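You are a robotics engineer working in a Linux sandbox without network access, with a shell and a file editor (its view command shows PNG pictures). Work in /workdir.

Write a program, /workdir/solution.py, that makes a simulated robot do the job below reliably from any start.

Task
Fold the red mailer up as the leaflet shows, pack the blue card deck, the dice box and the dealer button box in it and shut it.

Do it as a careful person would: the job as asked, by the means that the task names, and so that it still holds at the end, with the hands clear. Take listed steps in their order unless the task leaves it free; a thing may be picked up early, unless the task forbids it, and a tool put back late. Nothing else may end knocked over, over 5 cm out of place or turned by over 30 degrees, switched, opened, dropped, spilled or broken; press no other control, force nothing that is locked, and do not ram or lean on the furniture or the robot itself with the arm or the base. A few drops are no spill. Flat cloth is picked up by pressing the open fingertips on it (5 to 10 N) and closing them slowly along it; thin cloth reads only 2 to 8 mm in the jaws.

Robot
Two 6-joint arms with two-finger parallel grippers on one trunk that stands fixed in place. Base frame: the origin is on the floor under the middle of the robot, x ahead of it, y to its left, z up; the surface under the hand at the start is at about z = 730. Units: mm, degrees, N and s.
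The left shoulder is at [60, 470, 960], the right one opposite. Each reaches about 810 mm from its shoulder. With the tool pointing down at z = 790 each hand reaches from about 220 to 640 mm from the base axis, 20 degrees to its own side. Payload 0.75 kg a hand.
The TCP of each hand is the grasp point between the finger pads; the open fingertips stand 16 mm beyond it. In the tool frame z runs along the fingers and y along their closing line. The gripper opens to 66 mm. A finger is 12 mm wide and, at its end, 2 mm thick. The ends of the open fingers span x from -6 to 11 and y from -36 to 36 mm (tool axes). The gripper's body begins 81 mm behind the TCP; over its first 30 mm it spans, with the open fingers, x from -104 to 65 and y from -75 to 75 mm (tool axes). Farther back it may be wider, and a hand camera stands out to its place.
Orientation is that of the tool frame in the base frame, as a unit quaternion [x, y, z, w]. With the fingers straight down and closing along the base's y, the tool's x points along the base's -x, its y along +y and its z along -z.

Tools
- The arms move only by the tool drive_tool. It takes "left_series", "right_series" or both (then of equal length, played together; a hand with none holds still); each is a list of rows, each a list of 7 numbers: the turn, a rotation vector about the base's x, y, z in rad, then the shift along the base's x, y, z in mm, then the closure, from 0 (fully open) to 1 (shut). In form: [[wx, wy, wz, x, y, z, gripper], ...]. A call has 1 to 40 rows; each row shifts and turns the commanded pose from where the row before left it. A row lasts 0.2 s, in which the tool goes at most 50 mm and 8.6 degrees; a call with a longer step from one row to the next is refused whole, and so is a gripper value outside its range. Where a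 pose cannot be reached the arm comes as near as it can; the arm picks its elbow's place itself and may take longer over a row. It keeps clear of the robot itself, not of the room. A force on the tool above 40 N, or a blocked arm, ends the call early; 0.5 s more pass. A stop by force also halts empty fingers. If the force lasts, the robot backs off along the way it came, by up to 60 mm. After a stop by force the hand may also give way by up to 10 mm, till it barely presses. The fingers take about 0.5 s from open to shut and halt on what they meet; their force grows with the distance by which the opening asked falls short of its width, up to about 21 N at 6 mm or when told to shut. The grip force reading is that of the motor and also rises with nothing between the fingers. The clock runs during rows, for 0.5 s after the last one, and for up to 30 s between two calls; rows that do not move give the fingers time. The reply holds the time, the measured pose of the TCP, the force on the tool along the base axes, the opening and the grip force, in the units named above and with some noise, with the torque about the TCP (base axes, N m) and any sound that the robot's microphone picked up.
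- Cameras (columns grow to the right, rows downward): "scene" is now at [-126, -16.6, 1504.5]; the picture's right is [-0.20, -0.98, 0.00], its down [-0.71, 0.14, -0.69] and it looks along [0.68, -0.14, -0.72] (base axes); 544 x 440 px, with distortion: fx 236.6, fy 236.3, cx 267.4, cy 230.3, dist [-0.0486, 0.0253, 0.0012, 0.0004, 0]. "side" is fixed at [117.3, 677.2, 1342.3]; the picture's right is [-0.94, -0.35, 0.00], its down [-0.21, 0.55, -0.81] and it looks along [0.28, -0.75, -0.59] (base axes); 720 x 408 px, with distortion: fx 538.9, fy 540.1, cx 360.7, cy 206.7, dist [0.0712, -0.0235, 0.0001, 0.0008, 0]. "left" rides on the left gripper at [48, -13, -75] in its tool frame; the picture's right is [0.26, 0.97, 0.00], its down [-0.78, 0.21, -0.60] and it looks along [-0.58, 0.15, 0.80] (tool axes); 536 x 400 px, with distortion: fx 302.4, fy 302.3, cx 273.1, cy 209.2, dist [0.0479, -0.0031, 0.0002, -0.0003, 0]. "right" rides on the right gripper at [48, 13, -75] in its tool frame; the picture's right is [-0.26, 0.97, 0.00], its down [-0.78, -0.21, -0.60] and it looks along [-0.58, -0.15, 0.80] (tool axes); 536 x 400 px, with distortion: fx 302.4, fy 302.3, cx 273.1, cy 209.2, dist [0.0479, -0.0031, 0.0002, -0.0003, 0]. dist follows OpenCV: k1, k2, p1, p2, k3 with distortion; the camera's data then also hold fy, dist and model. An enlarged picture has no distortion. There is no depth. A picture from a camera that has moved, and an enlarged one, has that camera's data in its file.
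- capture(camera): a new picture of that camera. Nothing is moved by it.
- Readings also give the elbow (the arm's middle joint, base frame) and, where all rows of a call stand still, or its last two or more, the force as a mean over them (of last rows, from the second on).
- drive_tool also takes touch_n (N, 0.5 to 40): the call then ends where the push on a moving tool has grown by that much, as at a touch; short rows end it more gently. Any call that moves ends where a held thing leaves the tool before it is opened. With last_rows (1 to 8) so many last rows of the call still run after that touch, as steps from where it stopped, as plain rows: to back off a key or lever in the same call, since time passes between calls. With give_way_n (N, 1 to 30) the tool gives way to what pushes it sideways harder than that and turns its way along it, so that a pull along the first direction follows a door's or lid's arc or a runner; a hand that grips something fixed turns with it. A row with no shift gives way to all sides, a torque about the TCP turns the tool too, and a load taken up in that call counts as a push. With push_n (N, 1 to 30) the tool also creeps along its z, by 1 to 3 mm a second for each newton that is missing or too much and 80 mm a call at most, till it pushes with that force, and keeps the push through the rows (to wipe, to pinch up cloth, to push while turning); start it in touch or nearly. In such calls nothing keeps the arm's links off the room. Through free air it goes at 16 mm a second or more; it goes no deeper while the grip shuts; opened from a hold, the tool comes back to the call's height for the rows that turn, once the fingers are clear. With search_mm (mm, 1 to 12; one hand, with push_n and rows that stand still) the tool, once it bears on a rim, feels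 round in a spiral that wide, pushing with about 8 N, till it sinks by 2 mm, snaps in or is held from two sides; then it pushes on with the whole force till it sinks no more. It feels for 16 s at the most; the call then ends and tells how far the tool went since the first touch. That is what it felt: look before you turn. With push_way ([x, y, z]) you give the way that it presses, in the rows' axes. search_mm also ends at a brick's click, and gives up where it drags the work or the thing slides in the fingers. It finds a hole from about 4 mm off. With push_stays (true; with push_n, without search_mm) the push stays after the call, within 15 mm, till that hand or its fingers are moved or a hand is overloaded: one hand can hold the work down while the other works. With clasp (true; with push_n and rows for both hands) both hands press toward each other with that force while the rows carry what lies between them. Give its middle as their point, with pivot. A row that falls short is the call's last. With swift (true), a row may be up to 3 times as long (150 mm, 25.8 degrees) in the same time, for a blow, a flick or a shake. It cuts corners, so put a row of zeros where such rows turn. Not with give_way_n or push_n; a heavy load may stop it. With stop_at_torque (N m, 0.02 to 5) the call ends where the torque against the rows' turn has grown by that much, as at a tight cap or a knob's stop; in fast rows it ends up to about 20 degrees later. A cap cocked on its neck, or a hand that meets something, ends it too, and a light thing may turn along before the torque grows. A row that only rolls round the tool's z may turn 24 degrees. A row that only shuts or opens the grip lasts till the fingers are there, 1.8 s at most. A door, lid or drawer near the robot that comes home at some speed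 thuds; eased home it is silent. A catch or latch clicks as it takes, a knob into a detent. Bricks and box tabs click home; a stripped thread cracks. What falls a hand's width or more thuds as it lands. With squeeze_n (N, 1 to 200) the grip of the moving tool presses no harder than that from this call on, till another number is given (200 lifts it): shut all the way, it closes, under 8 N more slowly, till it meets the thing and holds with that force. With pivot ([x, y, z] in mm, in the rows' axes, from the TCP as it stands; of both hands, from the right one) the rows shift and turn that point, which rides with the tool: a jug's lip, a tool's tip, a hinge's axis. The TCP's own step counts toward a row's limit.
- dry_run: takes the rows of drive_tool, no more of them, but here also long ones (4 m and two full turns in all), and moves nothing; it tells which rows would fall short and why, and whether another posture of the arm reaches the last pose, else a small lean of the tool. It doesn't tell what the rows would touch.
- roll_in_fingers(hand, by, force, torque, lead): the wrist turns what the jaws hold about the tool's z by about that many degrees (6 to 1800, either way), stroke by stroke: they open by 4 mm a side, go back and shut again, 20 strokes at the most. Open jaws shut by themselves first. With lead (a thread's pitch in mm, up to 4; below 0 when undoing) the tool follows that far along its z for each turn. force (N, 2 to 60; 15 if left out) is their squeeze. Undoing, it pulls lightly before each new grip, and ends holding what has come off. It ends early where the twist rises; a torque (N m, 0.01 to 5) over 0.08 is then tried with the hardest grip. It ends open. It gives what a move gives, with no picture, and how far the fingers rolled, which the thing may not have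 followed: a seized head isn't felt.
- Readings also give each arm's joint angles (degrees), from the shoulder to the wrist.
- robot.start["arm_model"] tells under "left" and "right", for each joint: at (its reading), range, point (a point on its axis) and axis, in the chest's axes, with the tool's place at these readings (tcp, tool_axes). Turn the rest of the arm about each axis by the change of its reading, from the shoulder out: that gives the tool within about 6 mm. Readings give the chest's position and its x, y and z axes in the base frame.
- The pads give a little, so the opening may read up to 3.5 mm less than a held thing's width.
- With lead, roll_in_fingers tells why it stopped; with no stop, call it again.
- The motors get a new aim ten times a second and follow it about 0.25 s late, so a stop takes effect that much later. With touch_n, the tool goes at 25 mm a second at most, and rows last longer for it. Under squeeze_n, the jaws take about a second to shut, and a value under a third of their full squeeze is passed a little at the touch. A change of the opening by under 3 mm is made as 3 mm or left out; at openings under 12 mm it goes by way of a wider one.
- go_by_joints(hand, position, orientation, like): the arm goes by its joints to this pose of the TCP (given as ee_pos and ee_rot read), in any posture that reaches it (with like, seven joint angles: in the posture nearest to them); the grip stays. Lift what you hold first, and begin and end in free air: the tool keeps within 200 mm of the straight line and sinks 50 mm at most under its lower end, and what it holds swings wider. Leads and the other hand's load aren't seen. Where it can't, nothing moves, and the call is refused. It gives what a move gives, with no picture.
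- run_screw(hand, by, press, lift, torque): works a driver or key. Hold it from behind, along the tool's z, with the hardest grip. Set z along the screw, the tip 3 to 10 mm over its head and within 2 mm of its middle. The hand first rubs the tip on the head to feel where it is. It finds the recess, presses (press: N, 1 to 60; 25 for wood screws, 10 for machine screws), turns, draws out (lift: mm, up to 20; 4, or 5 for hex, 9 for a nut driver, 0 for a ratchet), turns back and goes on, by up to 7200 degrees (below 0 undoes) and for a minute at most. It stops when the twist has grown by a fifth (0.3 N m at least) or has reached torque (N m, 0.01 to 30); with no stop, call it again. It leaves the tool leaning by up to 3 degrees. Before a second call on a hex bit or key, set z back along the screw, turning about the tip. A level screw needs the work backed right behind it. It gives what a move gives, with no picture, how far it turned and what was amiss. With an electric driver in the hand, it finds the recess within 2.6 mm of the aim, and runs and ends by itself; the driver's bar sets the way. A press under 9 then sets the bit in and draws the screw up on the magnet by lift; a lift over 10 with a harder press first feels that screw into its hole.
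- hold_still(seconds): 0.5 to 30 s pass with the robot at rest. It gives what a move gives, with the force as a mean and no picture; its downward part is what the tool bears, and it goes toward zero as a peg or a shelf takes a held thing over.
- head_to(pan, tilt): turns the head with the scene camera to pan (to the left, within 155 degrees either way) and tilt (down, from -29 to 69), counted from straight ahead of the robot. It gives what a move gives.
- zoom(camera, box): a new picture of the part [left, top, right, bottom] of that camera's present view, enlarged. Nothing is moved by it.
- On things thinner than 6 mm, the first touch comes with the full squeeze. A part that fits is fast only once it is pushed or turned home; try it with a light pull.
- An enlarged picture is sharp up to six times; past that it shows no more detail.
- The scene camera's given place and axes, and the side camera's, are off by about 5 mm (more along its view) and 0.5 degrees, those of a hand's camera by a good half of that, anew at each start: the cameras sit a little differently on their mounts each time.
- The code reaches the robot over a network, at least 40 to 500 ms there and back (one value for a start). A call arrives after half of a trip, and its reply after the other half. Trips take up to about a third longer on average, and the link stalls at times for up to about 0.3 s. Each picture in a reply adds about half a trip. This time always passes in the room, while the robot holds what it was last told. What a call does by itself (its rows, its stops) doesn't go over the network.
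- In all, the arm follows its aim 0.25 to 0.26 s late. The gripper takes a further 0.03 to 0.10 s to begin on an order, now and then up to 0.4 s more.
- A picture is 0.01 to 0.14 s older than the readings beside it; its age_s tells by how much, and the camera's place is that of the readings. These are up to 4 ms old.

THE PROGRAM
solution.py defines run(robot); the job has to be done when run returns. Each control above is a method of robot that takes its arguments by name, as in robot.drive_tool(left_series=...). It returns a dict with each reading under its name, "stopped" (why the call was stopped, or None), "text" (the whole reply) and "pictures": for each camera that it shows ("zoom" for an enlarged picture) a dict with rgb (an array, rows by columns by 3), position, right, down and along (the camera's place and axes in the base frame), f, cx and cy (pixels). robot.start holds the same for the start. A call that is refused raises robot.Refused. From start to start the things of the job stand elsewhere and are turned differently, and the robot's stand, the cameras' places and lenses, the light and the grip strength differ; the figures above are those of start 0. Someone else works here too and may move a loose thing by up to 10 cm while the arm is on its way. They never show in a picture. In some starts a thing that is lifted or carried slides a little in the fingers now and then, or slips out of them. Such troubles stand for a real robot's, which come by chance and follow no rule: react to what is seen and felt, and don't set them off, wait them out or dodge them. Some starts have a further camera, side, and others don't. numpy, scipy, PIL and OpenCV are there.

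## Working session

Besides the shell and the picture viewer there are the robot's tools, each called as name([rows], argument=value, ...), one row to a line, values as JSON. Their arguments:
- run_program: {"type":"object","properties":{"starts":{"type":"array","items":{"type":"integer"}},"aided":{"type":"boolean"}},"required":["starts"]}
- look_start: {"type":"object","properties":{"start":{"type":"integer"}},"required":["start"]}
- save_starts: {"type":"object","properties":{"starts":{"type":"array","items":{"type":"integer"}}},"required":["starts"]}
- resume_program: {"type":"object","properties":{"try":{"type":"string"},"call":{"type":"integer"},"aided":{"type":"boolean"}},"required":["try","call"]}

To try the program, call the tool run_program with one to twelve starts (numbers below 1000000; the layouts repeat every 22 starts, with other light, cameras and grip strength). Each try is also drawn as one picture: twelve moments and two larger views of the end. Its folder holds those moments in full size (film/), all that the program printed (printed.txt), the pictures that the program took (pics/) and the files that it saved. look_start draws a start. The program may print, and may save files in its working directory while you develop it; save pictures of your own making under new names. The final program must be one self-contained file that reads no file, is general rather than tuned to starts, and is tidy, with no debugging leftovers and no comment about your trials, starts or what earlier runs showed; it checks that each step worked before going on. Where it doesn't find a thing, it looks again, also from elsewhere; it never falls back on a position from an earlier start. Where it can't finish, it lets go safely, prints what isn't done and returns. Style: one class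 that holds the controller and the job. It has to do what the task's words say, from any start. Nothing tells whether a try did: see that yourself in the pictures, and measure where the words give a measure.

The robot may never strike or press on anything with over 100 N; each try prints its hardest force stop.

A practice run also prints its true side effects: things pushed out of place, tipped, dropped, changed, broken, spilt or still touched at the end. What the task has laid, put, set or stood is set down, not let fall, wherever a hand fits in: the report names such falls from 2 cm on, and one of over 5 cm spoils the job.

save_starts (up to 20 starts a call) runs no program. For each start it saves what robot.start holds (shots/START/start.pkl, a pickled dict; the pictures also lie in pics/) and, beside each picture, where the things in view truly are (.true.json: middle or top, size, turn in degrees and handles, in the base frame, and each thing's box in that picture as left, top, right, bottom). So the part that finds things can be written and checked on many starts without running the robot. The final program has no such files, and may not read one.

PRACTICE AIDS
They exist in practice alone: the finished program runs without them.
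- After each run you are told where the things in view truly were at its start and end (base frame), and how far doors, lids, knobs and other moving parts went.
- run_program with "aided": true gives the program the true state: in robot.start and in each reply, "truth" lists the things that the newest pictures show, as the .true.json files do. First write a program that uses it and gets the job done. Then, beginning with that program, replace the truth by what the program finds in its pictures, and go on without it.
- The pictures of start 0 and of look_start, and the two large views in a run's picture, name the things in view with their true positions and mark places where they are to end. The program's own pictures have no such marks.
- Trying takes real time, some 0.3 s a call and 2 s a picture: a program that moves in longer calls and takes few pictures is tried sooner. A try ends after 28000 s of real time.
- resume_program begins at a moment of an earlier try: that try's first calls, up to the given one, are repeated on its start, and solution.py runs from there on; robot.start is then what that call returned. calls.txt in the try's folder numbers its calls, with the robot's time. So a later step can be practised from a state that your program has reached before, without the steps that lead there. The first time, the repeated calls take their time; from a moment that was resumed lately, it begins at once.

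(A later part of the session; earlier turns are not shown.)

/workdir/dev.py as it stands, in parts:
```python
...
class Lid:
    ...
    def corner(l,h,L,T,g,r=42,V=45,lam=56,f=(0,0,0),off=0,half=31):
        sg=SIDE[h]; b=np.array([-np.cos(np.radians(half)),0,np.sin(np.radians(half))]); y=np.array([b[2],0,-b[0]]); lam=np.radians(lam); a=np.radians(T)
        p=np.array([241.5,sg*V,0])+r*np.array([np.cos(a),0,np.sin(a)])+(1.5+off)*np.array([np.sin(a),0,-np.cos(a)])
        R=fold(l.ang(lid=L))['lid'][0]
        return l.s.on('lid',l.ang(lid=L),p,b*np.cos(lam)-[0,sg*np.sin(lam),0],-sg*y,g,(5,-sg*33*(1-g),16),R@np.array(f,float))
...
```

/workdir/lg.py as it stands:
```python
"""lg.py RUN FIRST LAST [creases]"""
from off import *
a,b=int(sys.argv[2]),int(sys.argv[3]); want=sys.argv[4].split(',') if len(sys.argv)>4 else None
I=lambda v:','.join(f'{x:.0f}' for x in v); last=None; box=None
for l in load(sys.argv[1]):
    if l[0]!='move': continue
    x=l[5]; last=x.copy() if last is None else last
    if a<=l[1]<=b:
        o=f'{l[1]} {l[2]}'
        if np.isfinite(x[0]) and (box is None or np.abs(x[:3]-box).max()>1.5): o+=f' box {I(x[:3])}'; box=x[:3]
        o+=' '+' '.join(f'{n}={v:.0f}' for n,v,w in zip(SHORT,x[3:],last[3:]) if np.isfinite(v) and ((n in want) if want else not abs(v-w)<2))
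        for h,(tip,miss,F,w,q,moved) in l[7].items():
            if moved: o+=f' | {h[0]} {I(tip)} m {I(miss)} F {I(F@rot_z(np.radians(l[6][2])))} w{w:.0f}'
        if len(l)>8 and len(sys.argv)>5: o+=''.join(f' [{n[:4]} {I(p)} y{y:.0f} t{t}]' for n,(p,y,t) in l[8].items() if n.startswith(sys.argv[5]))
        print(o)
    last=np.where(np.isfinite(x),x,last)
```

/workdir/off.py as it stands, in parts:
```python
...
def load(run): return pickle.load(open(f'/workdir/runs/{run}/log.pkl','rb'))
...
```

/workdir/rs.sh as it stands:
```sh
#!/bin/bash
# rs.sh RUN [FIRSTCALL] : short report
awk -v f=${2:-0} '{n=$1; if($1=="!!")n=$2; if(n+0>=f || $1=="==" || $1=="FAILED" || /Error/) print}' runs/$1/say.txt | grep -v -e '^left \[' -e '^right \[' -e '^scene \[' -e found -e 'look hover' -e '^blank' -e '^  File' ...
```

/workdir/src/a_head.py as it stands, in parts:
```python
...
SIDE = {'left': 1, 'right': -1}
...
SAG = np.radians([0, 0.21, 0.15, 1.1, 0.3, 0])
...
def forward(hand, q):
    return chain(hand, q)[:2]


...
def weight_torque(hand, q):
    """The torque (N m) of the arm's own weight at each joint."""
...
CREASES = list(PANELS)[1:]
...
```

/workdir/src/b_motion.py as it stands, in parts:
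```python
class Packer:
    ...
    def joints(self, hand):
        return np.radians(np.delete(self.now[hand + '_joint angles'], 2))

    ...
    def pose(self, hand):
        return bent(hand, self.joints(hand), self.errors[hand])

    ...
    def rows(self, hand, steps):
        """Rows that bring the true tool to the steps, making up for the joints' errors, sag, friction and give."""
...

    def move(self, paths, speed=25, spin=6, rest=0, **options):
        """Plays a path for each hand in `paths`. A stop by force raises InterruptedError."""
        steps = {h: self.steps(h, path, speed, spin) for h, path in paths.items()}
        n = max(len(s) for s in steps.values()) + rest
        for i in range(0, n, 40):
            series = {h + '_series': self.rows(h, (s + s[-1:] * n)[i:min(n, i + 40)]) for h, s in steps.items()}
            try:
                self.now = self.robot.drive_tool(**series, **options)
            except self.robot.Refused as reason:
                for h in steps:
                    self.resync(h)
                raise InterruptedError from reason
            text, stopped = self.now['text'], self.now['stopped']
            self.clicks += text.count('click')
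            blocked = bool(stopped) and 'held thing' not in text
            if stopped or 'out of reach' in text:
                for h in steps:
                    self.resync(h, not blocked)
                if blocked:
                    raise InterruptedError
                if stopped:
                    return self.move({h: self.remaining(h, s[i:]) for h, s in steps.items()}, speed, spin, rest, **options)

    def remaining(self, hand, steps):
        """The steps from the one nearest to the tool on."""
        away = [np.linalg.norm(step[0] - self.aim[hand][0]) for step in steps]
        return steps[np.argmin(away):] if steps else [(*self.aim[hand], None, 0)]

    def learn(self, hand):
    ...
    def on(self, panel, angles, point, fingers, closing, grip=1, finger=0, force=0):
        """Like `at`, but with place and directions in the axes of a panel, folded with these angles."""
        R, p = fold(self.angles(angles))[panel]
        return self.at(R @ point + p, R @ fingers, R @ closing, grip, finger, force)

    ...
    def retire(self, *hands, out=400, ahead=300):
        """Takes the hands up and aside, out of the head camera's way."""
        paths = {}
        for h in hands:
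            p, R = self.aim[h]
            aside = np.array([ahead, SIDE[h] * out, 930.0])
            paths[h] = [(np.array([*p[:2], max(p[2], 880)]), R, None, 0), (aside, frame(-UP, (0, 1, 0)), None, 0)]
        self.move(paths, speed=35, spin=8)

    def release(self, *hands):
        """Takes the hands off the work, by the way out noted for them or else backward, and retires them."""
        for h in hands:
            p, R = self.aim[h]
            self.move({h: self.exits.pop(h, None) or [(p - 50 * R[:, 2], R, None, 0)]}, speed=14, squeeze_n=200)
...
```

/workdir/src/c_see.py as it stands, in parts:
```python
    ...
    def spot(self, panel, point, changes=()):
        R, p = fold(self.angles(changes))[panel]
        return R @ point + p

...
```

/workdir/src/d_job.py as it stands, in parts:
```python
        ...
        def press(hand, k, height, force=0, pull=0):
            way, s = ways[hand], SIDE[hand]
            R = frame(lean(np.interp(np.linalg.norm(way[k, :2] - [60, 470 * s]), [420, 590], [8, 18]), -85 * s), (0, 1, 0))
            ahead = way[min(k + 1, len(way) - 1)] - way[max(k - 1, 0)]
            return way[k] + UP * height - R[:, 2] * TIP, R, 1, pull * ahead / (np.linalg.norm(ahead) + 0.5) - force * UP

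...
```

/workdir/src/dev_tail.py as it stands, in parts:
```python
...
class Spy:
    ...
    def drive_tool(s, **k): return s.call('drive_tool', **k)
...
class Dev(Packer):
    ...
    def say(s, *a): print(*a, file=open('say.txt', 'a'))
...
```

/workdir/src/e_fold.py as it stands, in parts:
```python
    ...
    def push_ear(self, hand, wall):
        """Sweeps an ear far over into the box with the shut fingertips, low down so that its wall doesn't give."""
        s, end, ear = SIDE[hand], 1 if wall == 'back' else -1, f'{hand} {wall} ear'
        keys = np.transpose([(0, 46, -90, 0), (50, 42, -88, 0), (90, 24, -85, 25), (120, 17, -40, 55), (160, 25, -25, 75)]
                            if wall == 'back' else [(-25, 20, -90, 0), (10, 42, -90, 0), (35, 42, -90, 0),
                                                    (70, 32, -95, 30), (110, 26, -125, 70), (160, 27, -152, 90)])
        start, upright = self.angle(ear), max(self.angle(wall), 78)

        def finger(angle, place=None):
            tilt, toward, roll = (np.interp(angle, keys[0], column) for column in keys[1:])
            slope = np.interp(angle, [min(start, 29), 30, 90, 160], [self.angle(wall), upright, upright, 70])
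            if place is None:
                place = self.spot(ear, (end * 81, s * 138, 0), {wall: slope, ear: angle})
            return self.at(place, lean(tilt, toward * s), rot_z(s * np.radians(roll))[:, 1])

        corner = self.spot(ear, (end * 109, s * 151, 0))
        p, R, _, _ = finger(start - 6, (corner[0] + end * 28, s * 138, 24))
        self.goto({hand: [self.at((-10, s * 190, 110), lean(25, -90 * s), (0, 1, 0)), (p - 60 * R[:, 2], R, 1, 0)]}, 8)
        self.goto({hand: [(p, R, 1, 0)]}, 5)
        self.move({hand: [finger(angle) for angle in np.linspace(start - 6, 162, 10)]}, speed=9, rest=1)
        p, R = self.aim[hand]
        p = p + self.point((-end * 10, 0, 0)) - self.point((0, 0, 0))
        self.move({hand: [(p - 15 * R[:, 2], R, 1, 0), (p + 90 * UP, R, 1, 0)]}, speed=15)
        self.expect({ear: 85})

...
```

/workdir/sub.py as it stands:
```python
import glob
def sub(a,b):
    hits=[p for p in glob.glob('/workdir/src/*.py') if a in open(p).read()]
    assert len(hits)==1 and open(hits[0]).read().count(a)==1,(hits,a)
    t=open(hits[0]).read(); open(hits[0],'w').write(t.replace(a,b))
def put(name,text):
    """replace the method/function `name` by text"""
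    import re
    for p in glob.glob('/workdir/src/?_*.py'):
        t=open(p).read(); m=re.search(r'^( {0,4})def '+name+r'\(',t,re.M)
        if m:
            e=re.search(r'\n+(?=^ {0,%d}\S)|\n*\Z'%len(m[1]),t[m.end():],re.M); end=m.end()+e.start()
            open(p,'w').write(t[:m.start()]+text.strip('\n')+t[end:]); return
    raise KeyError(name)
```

```bash
cd /workdir && ./rs.sh 063_start4 185 | head -24; python lg.py 063_start4 196 222; echo; ./rs.sh 063_start18 183 | head -16; python lg.py 063_start18 196 212; grep '!!' runs/063_start4/say.txt | grep -v click | cut -c1-400
```

```text
== 0 finding the mailer call 0 real 0
== 1 setting the blue card deck aside call 38 real 95
== 2 setting the dice box aside call 63 real 186
== 3 setting the dealer button box aside call 77 real 221
== 4 turning the blank call 92 real 255
== 5 the front wall call 119 real 328
== 6 the back wall call 152 real 416
 185 t466 fold_back [0.83] [353.5 -31.4 89.5] err [10.5 -2.4 0.5] F=71 B=71 LID=-13 TK=11 LFE=-16 LBE=-9 RFE=-17 RBE=-11
== 7 turning the mailer back call 185 real 523
 186 t466 square_up [0.85] [353.7 -31.2 89.5] err [10.7 -2.2 0.5] F=71 B=71 LID=-13 TK=11 LFE=-16 LBE=-8 RFE=-17 RBE=-11
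 196 t495 square_up [0.97] [360.1 -1. -0.1] err [10.1 -2. 0.9] F=88 B=69 LID=-13 TK=8 LFE=-17 LBE=-11 RFE=-18 RBE=-10
== 8 the ears call 196 real 548
 197 t495 fold_ears [0.96] [360.3 -1. -0.2] err [10.3 -2. 0.8] F=88 B=69 LID=-13 TK=8 LFE=-18 LBE=-10 RFE=-18 RBE=-10
 !! 206 push_ear 1183 ['stopped in row 27 (left hand): the force on the tool passed its limit at 40 N (the readings are from after the stop); the commanded pose is now the measured one']
 211 t538 fold_ears [0.95] [397.5 -18.8 -15.4] err [10.5 -0.8 0.6] F=88 B=69 LID=-10 TK=5(-6) LFE=3 LBE=-11 RFE=-17 RBE=-6
 224 t565 fold_ears [0.96] [397.3 -18.9 -15.4] err [10.3 -0.9 0.6] F=88 B=68 LID=-10 TK=5(-5) LFE=3 LBE=-11 RFE=-18 RBE=-6
 237 t593 fold_ears [0.97] [362.7 -2.2 -0.9] err [10.7 -1.2 0.1] F=88 B=66 LID=-12 TK=8 LFE=3 LBE=-10 RFE=-18 RBE=-7
 256 t653 fold_ears [0.97] [363.1 -1.4 -0.9] err [10.1 -1.4 0.1] F=74 B=56 LID=-9 TK=3 LFE=88 LBE=86 RFE=-17 RBE=-7
 272 t710 fold_ears [0.97] [363.6 -2.7 -1. ] err [10.6 -1.7 0. ] F=74 B=56 LID=-7 LFE=88 LBE=86 RFE=88 RBE=86
== 9 the right wall call 272 real 680
 273 t710 roll_side [0.96] [363.6 -2.6 -1. ] err [10.6 -1.6 0. ] F=74 B=56 LID=-7 LFE=88 LBE=86 RFE=88 RBE=86
 287 t764 crease_flap [0.95] [363.8 -2.7 -1. ] err [9.8 -1.7 0. ] F=89 B=57 LID=-9(+4) TK=-1 LFE=88 LBE=85 LT=1 LI=1 RFE=88 RBE=86 RI=10
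 295 t788 roll_side [0.95] [363.9 -2.9 -1. ] err [9.9 -1.9 -0. ] F=89 B=56(-3) LID=-7(+6) LFE=88 LBE=86 LT=1 LI=1 RFE=87 RBE=85 RO=37 RT=6(+5) RI=14
 300 t804 roll_side [0.94] [364. -1.8 -0.3] err [10. -1.8 0.7] F=89 B=91 LID=-7 TK=11 LFE=88 LBE=85 LT=1 LI=1 RFE=88 RBE=88 RO=36 RT=6(+5) RI=15
198 hold_floor box 350,1,-1  | r -2,-36,117 m -2,-2,2 F -7,-9,1 w0
200 hold_floor  | r -1,-31,16 m -1,3,1 F -1,-1,5 w0
201 hold_floor  | r 6,-34,16 m 6,0,1 F 5,7,-6 w0
202 hold_floor  | r -1,-33,15 m -2,1,-0 F 8,9,-5 w0
203 hold_floor  | r 3,-35,2 m 3,-1,-1 F -4,-5,24 w0
204 push_ear  | l -105,158,83 m 1,-1,3 F 5,-4,-4 w0
205 push_ear  | l -107,139,21 m -1,1,-3 F -3,5,5 w0
206 push_ear box 373,-10,-11 F=115 B=73 LFE=29 LO=-13 LT=8 RBE=-6 RO=3 | l -9,104,29 m 0,0,0 F 4,-3,1 w0
207 release box 387,-18,-16 F=88 B=70 LFE=4 LO=-0 LT=1 RO=0 | l 9,119,84 m 4,-2,10 F -0,-0,-6 w0
208 retire  | l -57,398,196 m 5,-2,12 F 7,-3,0 w0
209 release  | r 30,-30,147 m 29,3,32 F -1,-1,-6 w0
210 retire  | r -32,-393,218 m 28,5,34 F 7,3,0 w0
212 carry_box  | r -46,-14,141 m 23,12,35 F -5,-15,-1 w46
213 carry_box  | r -51,-10,143 m 18,16,37 F 5,17,-1 w46
214 carry_box  | r -58,-7,149 m 10,18,43 F 5,19,0 w46
216 carry_box  | r -52,-8,138 m 10,17,52 F 1,2,4 w46
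217 carry_box  | r -59,-6,135 m 2,19,48 F 6,18,-1 w46
218 carry_box  | r -54,-8,133 m 7,17,47 F 4,17,-0 w46
219 carry_box  | r -56,-9,90 m 4,16,46 F 1,2,4 w46
220 carry_box  | r -56,-10,87 m 4,14,44 F -1,-2,2 w0
221 carry_box  | r -52,-10,84 m 7,15,41 F 8,14,-2 w0
222 release  | r -57,-12,142 m 6,13,40 F 1,-1,-6 w40

== 0 finding the mailer call 0 real 0
== 1 setting the blue card deck aside call 38 real 101
== 2 setting the dice box aside call 55 real 154
== 3 setting the dealer button box aside call 72 real 186
== 4 turning the blank call 86 real 216
== 5 the front wall call 103 real 265
== 6 the back wall call 151 real 370
 185 t431 fold_back [0.84] [356.8 -10.5 89.1] err [1.8 -1.5 0.1] F=70 B=70 LID=-11 TK=19 LFE=-15 LBE=-9 RFE=-16 RBE=-10
== 7 turning the mailer back call 185 real 468
 186 t431 square_up [0.85] [357.1 -10.6 89.1] err [2.1 -1.6 0.1] F=70 B=70 LID=-11 TK=20 LFE=-15 LBE=-9 RFE=-16 RBE=-10
 196 t457 square_up [0.97] [361.4 4.2 0.2] err [0.4 -1.8 0.2] F=87 B=67 LID=-9 TK=16 LFE=-17 LBE=-10 RFE=-16 RBE=-9
== 8 the ears call 196 real 490
 197 t457 fold_ears [0.97] [361.5 4.3 0.2] err [0.5 -1.7 0.2] F=87 B=67 LID=-9 TK=15 LFE=-17 LBE=-9 RFE=-16 RBE=-10
 !! 204 push_ear 1183 ['stopped in row 27 (left hand): the force on the tool passed its limit at 40 N (the readings are from after the stop); the commanded pose is now the measured one']
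 209 t494 fold_ears [0.99] [398.5 -15.5 -15.2] err [0.5 -1.5 -0.2] F=87 B=68 LID=-11 TK=18 LFE=3 LBE=-10 RFE=-17 RBE=-5
 222 t518 fold_ears [0.98] [398.6 -15.8 -15.1] err [0.6 -1.8 -0.1] F=87 B=68 LID=-12 TK=19 LFE=4 LBE=-10 RFE=-17 RBE=-4
198 hold_floor box 361,6,0  | r -0,-35,118 m -0,-1,3 F -6,-7,1 w0
200 hold_floor  | r -0,-33,13 m -0,1,-2 F -3,-3,3 w0
201 hold_floor  | r 0,-33,2 m 0,1,-1 F -1,-3,23 w0
202 push_ear  | l -106,159,81 m -0,-1,1 F 6,-6,-5 w0
203 push_ear  | l -105,139,24 m 1,1,0 F -4,4,5 w0
204 push_ear box 382,-6,-10 F=115 B=72 LFE=29 LO=-13 LT=8 RBE=-6 RO=3 | l -8,106,28 m 0,0,0 F 5,-3,1 w0
205 release box 398,-14,-15 F=87 B=69 LFE=4 LO=-0 LT=1 RO=0 | l 9,120,83 m 4,-3,10 F -1,1,-5 w0
206 retire  | l -57,392,195 m 3,-3,11 F 6,-3,0 w0
207 release  | r 30,-26,150 m 29,7,34 F 1,1,-5 w0
208 retire  | r -34,-399,219 m 30,4,35 F 7,3,1 w0
210 carry_box  | r -44,-14,145 m 25,12,38 F -6,-13,-1 w46
211 carry_box  | r -48,-11,146 m 20,15,40 F 3,10,-2 w46
212 carry_box  | r -54,-8,151 m 14,18,45 F 6,17,-1 w46
  !! 206 push_ear 1183 ['stopped in row 27 (left hand): the force on the tool passed its limit at 40 N (the readings are from after the stop); the commanded pose is now the measured one']
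  !! 341 bend_knee 1295 ['stopped in row 8 (left hand): the held thing left the tool; the commanded pose is now the measured one']
```

```bash
cd /workdir && python - <<'E'
from off import *
I=lambda v:','.join(f'{x:.0f}' for x in v)
for d in sorted(glob.glob('runs/063_start*')+glob.glob('runs/059_start*')):
    L=load(d[5:]); st={l[2]:l[1] for l in L if l[0]=='stage'}
    o=[]
    for l in L:
        if l[0]=='move' and st[5]<l[1]<=st[6] and l[2] in('hold_floor','lift_edge'):
            tip,miss,F,w,q,moved=l[7]['left']
            if tip[2]<8: o.append(f'{l[1]}:{I(F)}')
    print(d[5:],o[:1],o[3:6], 'STOP' if 'lift_edge' in open(d+'/say.txt').read() else '')
E
python lg.py 063_start18 104 135; python lg.py 063_start4 336 352
```

```text
059_start0 ['124:-5,7,28'] ['127:-5,7,29', '128:-4,8,28', '129:-5,8,29'] 
059_start12 ['114:-4,8,26'] ['117:-4,7,26', '118:-4,7,26', '119:-4,8,26'] 
059_start14 ['114:-0,3,25'] ['117:-2,1,1', '128:-8,10,28', '129:-6,10,27'] STOP
059_start15 ['102:-6,10,27'] ['105:-2,2,0', '116:-3,6,26', '117:-2,5,26'] STOP
059_start2 ['97:5,-1,22'] ['100:-0,3,21', '101:-1,2,22', '102:0,1,21'] 
059_start3 ['108:-6,8,26'] ['111:-5,7,25', '112:-5,7,26', '113:-5,6,25'] 
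059_start7 ['139:-2,4,23'] ['142:-2,5,24', '143:-2,4,23', '144:-2,5,24'] 
059_start9 ['131:-4,9,25'] ['134:-4,7,25', '135:-3,8,26', '136:-6,9,26'] 
063_start1 ['117:-2,4,26'] ['120:-2,2,26', '121:-2,4,27', '122:-2,4,28'] 
063_start16 ['96:-8,9,24'] ['99:-7,8,25', '100:-6,7,26', '101:-5,8,26'] 
063_start17 ['109:-4,7,26'] ['112:-5,8,26', '113:-4,7,27', '114:-4,7,27'] 
063_start18 ['108:-3,7,28'] ['111:-4,8,28', '112:-4,7,28', '113:-2,1,0'] STOP
063_start19 ['117:-7,9,28'] ['120:-6,10,30', '121:-5,8,29', '122:-5,7,30'] 
063_start4 ['124:-1,7,28'] ['127:-3,6,27', '128:-3,6,28', '129:-4,8,29'] 
063_start5 ['117:-7,8,24'] ['120:-6,8,25', '121:-6,7,24', '122:-6,8,24'] 
063_start6 ['85:-5,7,25'] ['88:-1,6,26', '89:-2,5,25', '90:-2,4,24'] 
105 hold_floor box 353,-4,90  | l 5,-27,114 m 1,1,-1 F 7,7,2 w0
107 hold_floor  | l 3,-29,16 m -1,-1,1 F 7,6,5 w0
108 hold_floor  | l 3,-31,4 m -1,-3,1 F 7,3,28 w0
109 lift_edge  | r -100,31,39 m 1,1,-1 F 1,-0,3 w66
110 lift_edge  | r -101,31,11 m -0,0,-1 F -1,1,3 w66
111 lift_edge  | r -101,30,10 m -0,-0,-2 F 5,-4,-5 w66
112 lift_edge  | r -101,31,12 m 0,1,-0 F 1,-1,-6 w66
113 lift_edge  | r -94,29,2 m 0,0,0 F -0,-2,-1 w66
114 release  | r -96,25,59 m 3,-4,8 F 7,-5,-5 w66
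115 retire  | r -389,50,194 m 4,-4,10 F 2,-6,0 w66
116 release  | l -13,-42,150 m -16,-14,34 F -0,-0,-6 w0
117 retire  | l 392,33,221 m -14,-17,37 F -3,-7,-0 w0
119 hold_floor  | l -12,-41,153 m -15,-13,37 F 7,8,1 w0
120 hold_floor  | l -7,-41,135 m -10,-13,19 F -0,-2,3 w0
121 hold_floor  | l 0,-33,124 m -4,-5,8 F -2,-3,3 w0
123 hold_floor  | l 4,-28,16 m -0,-0,1 F 6,6,4 w0
124 hold_floor  | l 2,-28,3 m -2,0,0 F 9,4,28 w0
125 lift_edge box 354,-6,89  | r -95,28,50 m 5,-2,11 F 0,-1,3 w66
126 lift_edge  | r -101,29,40 m -0,-0,0 F 0,-1,2 w66
127 lift_edge  | r -101,29,13 m -1,-1,1 F 1,1,3 w66
128 lift_edge  | r -101,31,12 m 0,0,-1 F 0,-2,4 w66
129 lift_edge  | r -94,31,2 m -1,1,-2 F -17,4,12 w66
130 lift_edge F=31 | r -86,31,25 m -4,1,-7 F -25,9,7 w66
131 lift_edge F=10 | r -111,29,72 m -0,-1,-1 F 8,-6,-4 w66
132 retire  | r -394,49,184 m -1,0,-0 F 3,-6,0 w66
134 fold_front  | r -125,41,61 m 0,-1,-1 F -2,2,4 w66
135 fold_front  | r -121,41,33 m -0,-1,0 F -3,3,5 w66
336 raise_side box 355,-2,-1 LO=40 | l -12,245,108 m -1,1,-2 F 2,-1,3 w66
338 bend_knee  | l -14,261,41 m -2,1,-0 F -4,0,4 w42
339 bend_knee LFE=90 LBE=90 LO=90 LT=6 LI=22 | l -11,105,69 m -0,2,-1 F -4,5,5 w66
340 bend_knee LT=78 LI=33 | l -9,78,51 m 2,1,3 F -3,8,4 w49
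342 move LT=59 LI=22 | l -10,89,68 m 1,1,0 F -5,6,4 w30
342 bend_knee  | l -10,89,68 m 1,1,0 F -5,6,4 w30
343 bend_knee LT=100 LI=44 | l -12,87,48 m -1,-1,2 F -4,10,8 w25
344 latch_side LI=55 | l -10,81,12 m 1,0,1 F -4,8,6 w40
345 latch_side box 356,-4,-1 LT=68 LI=112 | l -8,95,11 m 2,1,0 F 4,-8,0 w8
346 latch_side box 354,-2,-1 LT=71 LI=104 | l -12,99,33 m -1,4,-3 F 1,-2,-5 w20
347 latch_side LI=110 | l -11,95,36 m 0,1,0 F -3,5,1 w9
348 latch_side LT=82 LI=98 | l -11,95,15 m -0,1,-7 F 0,1,15 w9
349 latch_side  | l -11,96,23 m 0,1,-2 F 3,-6,-5 w23
350 latch_side  | l -11,95,83 m -0,0,-5 F -2,1,-6 w23
351 latch_side  | l -10,94,85 m 1,2,-3 F -5,9,1 w0
352 latch_side  | l -11,91,90 m 0,-2,2 F 6,-9,-3 w0
```

```bash
cd /workdir && python - <<'E'
from off import *
I=lambda v:','.join(f'{x:.0f}' for x in v)
for l in load('063_start4'):
    if l[0]=='move' and 337<=l[1]<=362:
        print(l[1],l[2],*[f'| {h[0]}{"*" if m else ""} {I(tip)} m {I(miss)} F {I(F)} w{w:.0f}' for h,(tip,miss,F,w,q,m) in l[7].items()])
E
grep -h 'held thing' runs/063_start*/say.txt runs/059_start*/say.txt | cut -c1-110; sed -n '341p;206p' runs/063_start4/calls.txt | cut -c1-300
```

```text
338 bend_knee | l* -14,261,41 m -2,1,-0 F -4,0,4 w42 | r -6,-94,23 m 6,-0,2 F -1,-1,18 w8
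339 bend_knee | l* -11,105,69 m -0,2,-1 F -4,5,5 w66 | r -6,-94,23 m 6,-0,2 F -1,-1,19 w8
340 bend_knee | l* -9,78,51 m 2,1,3 F -3,8,4 w49 | r -5,-94,23 m 6,0,2 F -0,-1,19 w8
342 move | l* -10,89,68 m 1,1,0 F -5,6,4 w30 | r -5,-94,23 m 6,-0,2 F 0,1,0 w8
342 bend_knee | l* -10,89,68 m 1,1,0 F -5,6,4 w30 | r -5,-94,23 m 6,-0,2 F 0,1,0 w8
343 bend_knee | l* -12,87,48 m -1,-1,2 F -4,10,8 w25 | r -5,-95,22 m 6,-1,1 F 1,2,0 w8
344 latch_side | l* -10,81,12 m 1,0,1 F -4,8,6 w40 | r -5,-95,22 m 6,-1,1 F 1,1,-0 w8
345 latch_side | l* -8,95,11 m 2,1,0 F 4,-8,0 w8 | r -5,-96,22 m 7,-2,1 F 1,0,0 w8
346 latch_side | l* -12,99,33 m -1,4,-3 F 1,-2,-5 w20 | r -7,-93,22 m 5,0,1 F -1,-2,-0 w8
347 latch_side | l* -11,95,36 m 0,1,0 F -3,5,1 w9 | r -5,-94,23 m 6,-0,2 F -0,-1,1 w8
348 latch_side | l* -11,95,15 m -0,1,-7 F 0,1,15 w9 | r -5,-94,23 m 6,-0,2 F -0,-1,1 w8
349 latch_side | l* -11,96,23 m 0,1,-2 F 3,-6,-5 w23 | r -5,-94,23 m 6,-0,2 F -1,-0,0 w8
350 latch_side | l* -11,95,83 m -0,0,-5 F -2,1,-6 w23 | r -6,-94,23 m 6,-0,2 F -1,-1,0 w8
351 latch_side | l* -10,94,85 m 1,2,-3 F -5,9,1 w0 | r -6,-94,23 m 6,-0,2 F -0,-1,0 w8
352 latch_side | l* -11,91,90 m 0,-2,2 F 6,-9,-3 w0 | r -6,-94,23 m 6,-0,2 F -1,-1,1 w8
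353 latch_side | l* -12,92,88 m -1,-1,0 F 3,-5,1 w0 | r -6,-94,23 m 6,-0,2 F -1,-1,-0 w8
354 latch_side | l* -10,95,72 m 1,2,-0 F -2,3,20 w0 | r -6,-94,23 m 6,-0,2 F 0,-0,0 w8
355 release | l* -10,96,95 m 1,3,0 F 0,-1,-5 w0 | r -6,-93,23 m 5,0,2 F -1,-0,-0 w8
356 retire | l* -69,403,184 m -1,-0,0 F 5,-3,1 w0 | r -6,-93,23 m 5,0,2 F -1,1,0 w8
357 release | l -70,404,184 m -1,0,-0 F 6,-4,-1 w0 | r* 2,-82,120 m 13,11,20 F -1,-1,-6 w29
358 retire | l -70,404,184 m -1,0,-0 F 4,-2,0 w0 | r* -48,-383,207 m 14,13,23 F 7,3,0 w29
  !! 296 bend_knee 1295 ['stopped in row 8 (left hand): the held thing left the tool; the commanded pose is no
  !! 231 bend_knee 1296 ['stopped in row 13 (right hand): the held thing left the tool; the commanded pose is 
  !! 232 move 553 ['stopped in row 7 (right hand): the held thing left the tool; the commanded pose is now the
  !! 233 move 553 ['stopped in row 6 (right hand): the held thing left the tool; the commanded pose is now the
  !! 434 tuck_in 1539 ['stopped in row 10 (right hand): the held thing left the tool; the commanded pose is no
  !! 248 bend_knee 1296 ['stopped in row 9 (right hand): the held thing left the tool; the commanded pose is n
  !! 341 bend_knee 1295 ['stopped in row 8 (left hand): the held thing left the tool; the commanded pose is no
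  !! 331 bend_knee 1295 ['stopped in row 8 (left hand): the held thing left the tool; the commanded pose is no
  !! 294 bend_knee 1295 ['stopped in row 8 (left hand): the held thing left the tool; the commanded pose is no
  !! 249 bend_knee 1296 ['stopped in row 13 (right hand): the held thing left the tool; the commanded pose is 
  !! 50 goto 572 ['stopped in row 11 (left hand): the held thing left the tool; the commanded pose is now the 
  !! 324 bend_knee 1296 ['stopped in row 13 (left hand): the held thing left the tool; the commanded pose is n
  !! 52 goto 572 ['stopped in row 14 (left hand): the held thing left the tool; the commanded pose is now the 
206 523.7 s drive_tool
341 932.1 s drive_tool
```

```bash
cd /workdir && python - <<'E'
from sub import *
put('resync','''
    def resync(self, hand):
        """Takes up the arm's command anew from its readings; unless it rests on the work, the arm has sagged."""
        q = self.joints(hand)
        self.command[hand] = forward(hand, q + (self.press[hand][2] > -12) * SAG * weight_torque(hand, q))
        self.aim[hand], self.wish[hand], self.way[hand] = self.pose(hand), q, np.zeros(6)
        self.press[hand] = np.zeros(3)
''')
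put('move','''
    def move(self, paths, speed=25, spin=6, rest=0, **options):
        """Plays a path for each hand in `paths`. A stop by force or a refusal raises InterruptedError."""
        steps = {h: self.steps(h, path, speed, spin) for h, path in paths.items()}
        n = max(len(s) for s in steps.values()) + rest
        for i in range(0, n, 40):
            series = {h + '_series': self.rows(h, (s + s[-1:] * n)[i:min(n, i + 40)]) for h, s in steps.items()}
            try:
                self.now = self.robot.drive_tool(**series, **options)
            except self.robot.Refused as reason:
                for h in steps:
                    self.resync(h)
                raise InterruptedError from reason
            text, stopped = self.now['text'], self.now['stopped']
            self.clicks += text.count('click')
            ahead = {h: steps.get(h, [])[i:] or [(*self.aim[h], None, self.press[h])] for h in SIDE}
            for h in SIDE:
                if stopped or h in steps and 'out of reach' in text:
                    self.resync(h)
            if stopped and 'held thing' in text:
                return self.move({h: self.remaining(h, ahead[h]) for h in SIDE}, speed, spin, rest, **options)
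            if stopped:
                raise InterruptedError
''')
put('remaining','''
    def remaining(self, hand, steps):
        """The steps from the one nearest to the tool on."""
        return steps[np.argmin([np.linalg.norm(step[0] - self.aim[hand][0]) for step in steps]):]
''')
sub("""        self.move(paths, speed=35, spin=8)

    def release""","""        self.move(paths, speed=35, spin=8)
        for h in hands:
            if np.linalg.norm(self.miss(h)) > 13:
                self.resync(h)

    def release""")
sub("""                place = self.spot(ear, (end * 81, s * 138, 0), {wall: slope, ear: angle})""",
"""                low = np.interp(angle, [50, 90], [wall == 'front', 0])
                place = self.spot(ear, (end * (81 - 7 * low), s * (138 + 2 * low), 0), {wall: slope, ear: angle})""")
sub("(corner[0] + end * 28, s * 138, 24))","(corner[0] + end * 28, s * 138, 21 + 3 * end))")
E
./rs.sh 063_start4 436 | tail -12 | sed -E 's/ (L|R)(FE|BE|O|T|I)=[-0-9]+(\([-+0-9]+\))?//g'; python lg.py 063_start4 436 487 LID,TK,RW,LW
```

```text
436 in box dealer button box [2. -0. 1.] (array([-7.8, 29.5, 29. ]), 0.0, 0)
== 14 the wings and the tuck flap call 436 real 1017
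 437 t1122 fold_flaps [0.89] [369.8 0.4 -0.1] err [10.8 -1.6 -0.1] F=89 B=89 LID=-10 TK=11 LW=1
 448 t1162 fold_flaps [0.88] [371.2 0.3 0.1] err [10.2 -1.7 0.1] F=89 B=89 LID=-11 TK=60 LW=1
 456 t1198 fold_flaps [0.78] [372.5 1. 0.8] err [10.5 -2. 0.8] F=89 B=89 LID=1 TK=45 LW=1 RW=14
 467 t1234 fold_flaps [0.87] [373.6 1.1 1. ] err [9.6 -1.9 -0. ] F=89 B=89 TK=61 LW=1 RW=5
 475 t1270 fold_flaps [0.85] [374.6 0.8 0.7] err [10.6 -1.2 0.7] F=89 B=89 LID=-1 TK=61 RW=94
 487 t1318 fold_flaps [0.84] [376.7 0.6 0.7] err [10.7 -1.4 0.7] F=89 B=89 LID=-2 TK=60 LW=93 RW=95
== 15 shutting the lid call 487 real 1251
 490 t1325 look_at_lid [0.82] [376.6 0.6 0.6] err [10.6 -1.4 0.6] F=89 B=89 LID=-2 TK=59 LW=93 RW=95
 518 t1415 look_at_lid [0.83] [380.9 -1.2 -4.6] err [9.9 -1.2 0.4] F=89 B=89 LID=93 TK=84(-5) LW=93 RW=89(-10)
== END call 519 real 1368
438 hold_front box 359,2,0 LID=-11 | l -59,-0,106 m 0,-0,1 F -5,10,1 w30
440 hold_front  | l -57,-2,43 m 2,-2,1 F 1,-2,2 w30
441 hold_front box 361,2,0  | l -58,-2,44 m 1,-2,3 F -2,5,24 w2
442 fold_tuck RW=-1 | r 80,-110,219 m -3,0,-3 F -8,-4,4 w53
443 fold_tuck TK=10 RW=-1 | r 83,-63,224 m 0,-2,2 F -10,-5,3 w53
444 fold_tuck TK=11 RW=-1 | r 84,-63,223 m 1,-2,2 F -7,-5,3 w2
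445 fold_tuck LID=-12 TK=63 RW=-1 | r 52,-62,208 m -0,-1,1 F -2,-0,0 w2
446 release  | r 55,-200,207 m 3,-0,-0 F 8,2,-6 w33
447 retire  | r -67,-402,184 m 2,-1,-0 F 8,0,1 w33
449 fold_wing RW=-1 | r 121,-131,103 m -1,-1,0 F -10,-3,5 w66
450 fold_wing box 365,8,3 LID=-4 RW=31 | r 108,-71,116 m 13,-11,1 F -8,-8,6 w66
451 fold_wing LID=-4 RW=26 | r 78,-67,123 m 7,-4,-1 F 9,3,-9 w0
452 release box 362,3,1 RW=13 | r 74,-201,122 m 4,-1,-2 F 8,2,-7 w66
453 retire  | r -68,-398,184 m 4,2,0 F 7,1,1 w66
454 release LID=-1 TK=46 LW=0 | l -68,198,116 m 2,-2,1 F 5,-5,-3 w30
455 retire LW=0 RW=13 | l -70,399,183 m 0,-1,-1 F -1,-0,-4 w30
457 hold_front LID=-1 TK=46 | l -59,-2,106 m -0,-2,1 F -4,8,1 w30
459 hold_front  | l -59,-1,43 m -0,-1,1 F -2,-1,3 w30
460 hold_front  | l -58,-1,43 m 1,-1,2 F 1,1,25 w2
461 fold_tuck RW=13 | r 31,-109,211 m 1,1,-1 F -9,-3,4 w53
462 fold_tuck LID=-2 TK=46 RW=13 | r 31,-61,213 m -0,-0,1 F -7,-5,3 w53
463 fold_tuck box 364,3,0 LID=-2 TK=46 RW=13 | r 32,-61,212 m 1,0,0 F -6,-5,4 w2
464 fold_tuck LID=-0 TK=62 RW=5 | r 24,-60,203 m 0,1,0 F -2,1,-1 w2
465 release  | r 26,-200,203 m 2,-0,0 F 8,2,-6 w33
466 retire  | r -75,-399,184 m 3,1,-0 F 7,1,0 w33
468 fold_wing RW=5 | r 114,-129,116 m 1,1,1 F -9,-3,6 w66
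469 fold_wing LID=-10 RW=142 | r 85,-63,120 m 0,-2,-2 F -10,-5,5 w66
470 fold_wing LID=-2 RW=172 | r 56,-59,122 m -2,4,-3 F 9,6,-8 w6
471 release  | r 61,-202,122 m 2,-2,-2 F 7,1,-8 w66
472 retire  | r -77,-400,182 m 3,-1,-2 F 7,1,1 w66
473 release LID=-3 TK=61 LW=0 RW=94 | l -68,200,114 m 2,0,-1 F 6,-7,-3 w30
474 retire LW=0 RW=94 | l -65,401,182 m 1,1,-2 F -1,-1,-6 w30
476 hold_front LID=-4 TK=60 RW=94 | r -59,-2,104 m -0,-2,-1 F -5,-9,1 w30
478 hold_front  | r -58,3,43 m 1,3,1 F 1,2,3 w30
479 hold_front box 366,3,0  | r -58,2,43 m 1,2,1 F 0,-2,21 w2
480 fold_wing LW=0 | l 117,129,112 m 1,-1,-1 F -8,3,6 w66
481 fold_wing LID=-9 LW=146 | l 87,64,119 m -0,3,-2 F -9,6,5 w66
482 fold_wing LID=-4 LW=172 | l 61,63,122 m -0,-0,-2 F 9,-4,-2 w6
483 release  | l 63,202,124 m 2,2,-0 F 6,-1,-7 w66
484 retire  | l -68,401,184 m 1,1,0 F 6,-1,2 w66
485 release LID=-4 TK=60 LW=93 RW=94 | r -65,-199,114 m 5,1,-1 F 6,6,-3 w30
486 retire LW=93 RW=94 | r -77,-399,183 m 4,0,-1 F 4,2,-3 w30
```

```bash
cd /workdir && python - <<'E'
from off import *
I=lambda v:','.join(f'{x:.0f}' for x in v)
for d in sorted(glob.glob('runs/063_start*')+glob.glob('runs/059_start*')):
    L=[l for l in load(d[5:]) if l[0]=='move']; x=np.full(19,np.nan); prev=None; out=[]
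    for k,l in enumerate(L):
        x=np.where(np.isfinite(l[5]),l[5],x)
        if l[2]=='fold_wing':
            h=[h for h in SIDE if l[7][h][5]][0]; tip,miss,F,w,q,m=l[7][h]
            if abs(tip[1])<100 and w>50:
                p=L[k-1][7][h]; out.append(f'{h[0]} lid {prev[5]:.0f}/{l[6][5]:.0f} B{prev[4]:.0f} from {I(p[0])} m {I(p[1])} -> {x[3+CREASES.index(h+" wing")]:.0f} lid {x[5]:.0f} m {I(miss)}')
        prev=x
    print(d[5:],' || '.join(out))
E
```

```text
059_start0 r lid -12/-11 B89 from 119,-131,105 m -3,-1,2 -> 32 lid -6 m 15,-14,-1 || r lid -4/-1 B91 from 114,-129,113 m -1,1,-0 -> 135 lid -13 m -2,-2,-3 || l lid -5/-2 B91 from 116,131,116 m 1,1,3 -> 150 lid -11 m 2,3,-3
059_start12 r lid -9/-10 B89 from 120,-129,105 m -1,1,1 -> 31 lid -6 m 15,-16,-0 || r lid 0/1 B90 from 114,-130,118 m 0,-0,3 -> 135 lid -9 m -3,-2,-0 || l lid -4/-2 B90 from 117,128,111 m 2,-2,-1 -> 149 lid -8 m 2,3,0
059_start14 r lid -9/-9 B89 from 121,-130,103 m 0,-0,-2 -> 148 lid -16 m 1,-4,0 || l lid -11/-10 B90 from 123,131,105 m 2,1,1 -> 151 lid -16 m 1,2,-1
059_start15 r lid -11/-11 B89 from 123,-130,105 m 2,0,1 -> 150 lid -16 m 2,-3,-1 || l lid -12/-10 B90 from 122,129,106 m 1,-1,2 -> 148 lid -16 m 1,2,-1
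059_start2 r lid -11/-11 B89 from 121,-131,105 m -1,-1,2 -> 32 lid -7 m 15,-17,0 || r lid 0/1 B90 from 112,-130,115 m -1,-0,0 -> 148 lid -9 m 1,-1,-1 || l lid -4/-2 B90 from 115,130,114 m -1,-0,1 -> 147 lid -9 m 1,0,-2
059_start3 r lid -11/-8 B89 from 119,-129,108 m -1,1,1 -> 151 lid -15 m 2,-3,-1 || l lid -11/-7 B90 from 120,128,110 m 1,-2,2 -> 146 lid -15 m 1,3,-1
059_start7 r lid -10/-10 B89 from 119,-129,106 m -2,1,1 -> 149 lid -16 m 2,-4,-1 || l lid -12/-10 B90 from 120,128,105 m -1,-2,1 -> 146 lid -16 m 1,4,-1
059_start9 r lid -2/-2 B89 from 116,-128,112 m -0,2,-0 -> 153 lid -7 m 3,-5,0 || l lid -2/-1 B90 from 116,129,117 m 2,-1,3 -> 146 lid -7 m 1,3,-4
063_start1 r lid -10/-10 B90 from 120,-130,106 m -2,0,1 -> 151 lid -17 m 2,-2,-1 || l lid -12/-11 B90 from 120,129,103 m -2,-1,-0 -> 148 lid -18 m 1,3,2
063_start16 r lid -10/-9 B90 from 122,-130,106 m 2,0,1 -> 148 lid -17 m -1,-2,-2 || l lid -12/-10 B90 from 123,127,106 m 2,-3,1 -> 146 lid -17 m 0,4,-1
063_start17 r lid -13/-12 B89 from 122,-129,103 m -0,1,1 -> 148 lid -18 m 2,-5,1 || l lid -14/-12 B90 from 123,129,102 m 1,-1,-0 -> 151 lid -18 m 2,2,0
063_start18 r lid -10/-10 B89 from 121,-129,106 m -0,1,1 -> 154 lid -17 m 3,-4,-3 || l lid -12/-10 B90 from 121,127,106 m 0,-3,2 -> 149 lid -16 m 2,3,-1
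063_start19 r lid -11/-11 B89 from 122,-129,106 m 0,1,2 -> 150 lid -17 m 1,-4,-1 || l lid -13/-11 B90 from 122,128,105 m 0,-2,1 -> 151 lid -18 m 2,3,-0
063_start4 r lid -12/-11 B90 from 121,-131,103 m -1,-1,0 -> 31 lid -4 m 13,-11,1 || r lid -0/1 B90 from 114,-129,116 m 1,1,1 -> 142 lid -10 m 0,-2,-2 || l lid -4/-2 B90 from 117,129,112 m 1,-1,-1 -> 146 lid -9 m -0,3,-2
063_start5 r lid -10/-9 B90 from 120,-127,104 m -1,3,-1 -> 148 lid -16 m -0,-3,1 || l lid -12/-10 B90 from 121,129,105 m 0,-1,0 -> 143 lid -16 m -1,2,0
063_start6 r lid -9/-8 B90 from 118,-128,108 m -1,2,1 -> 144 lid -17 m 0,-3,-1 || l lid -11/-8 B90 from 121,128,107 m 1,-2,1 -> 143 lid -17 m 1,4,0
```

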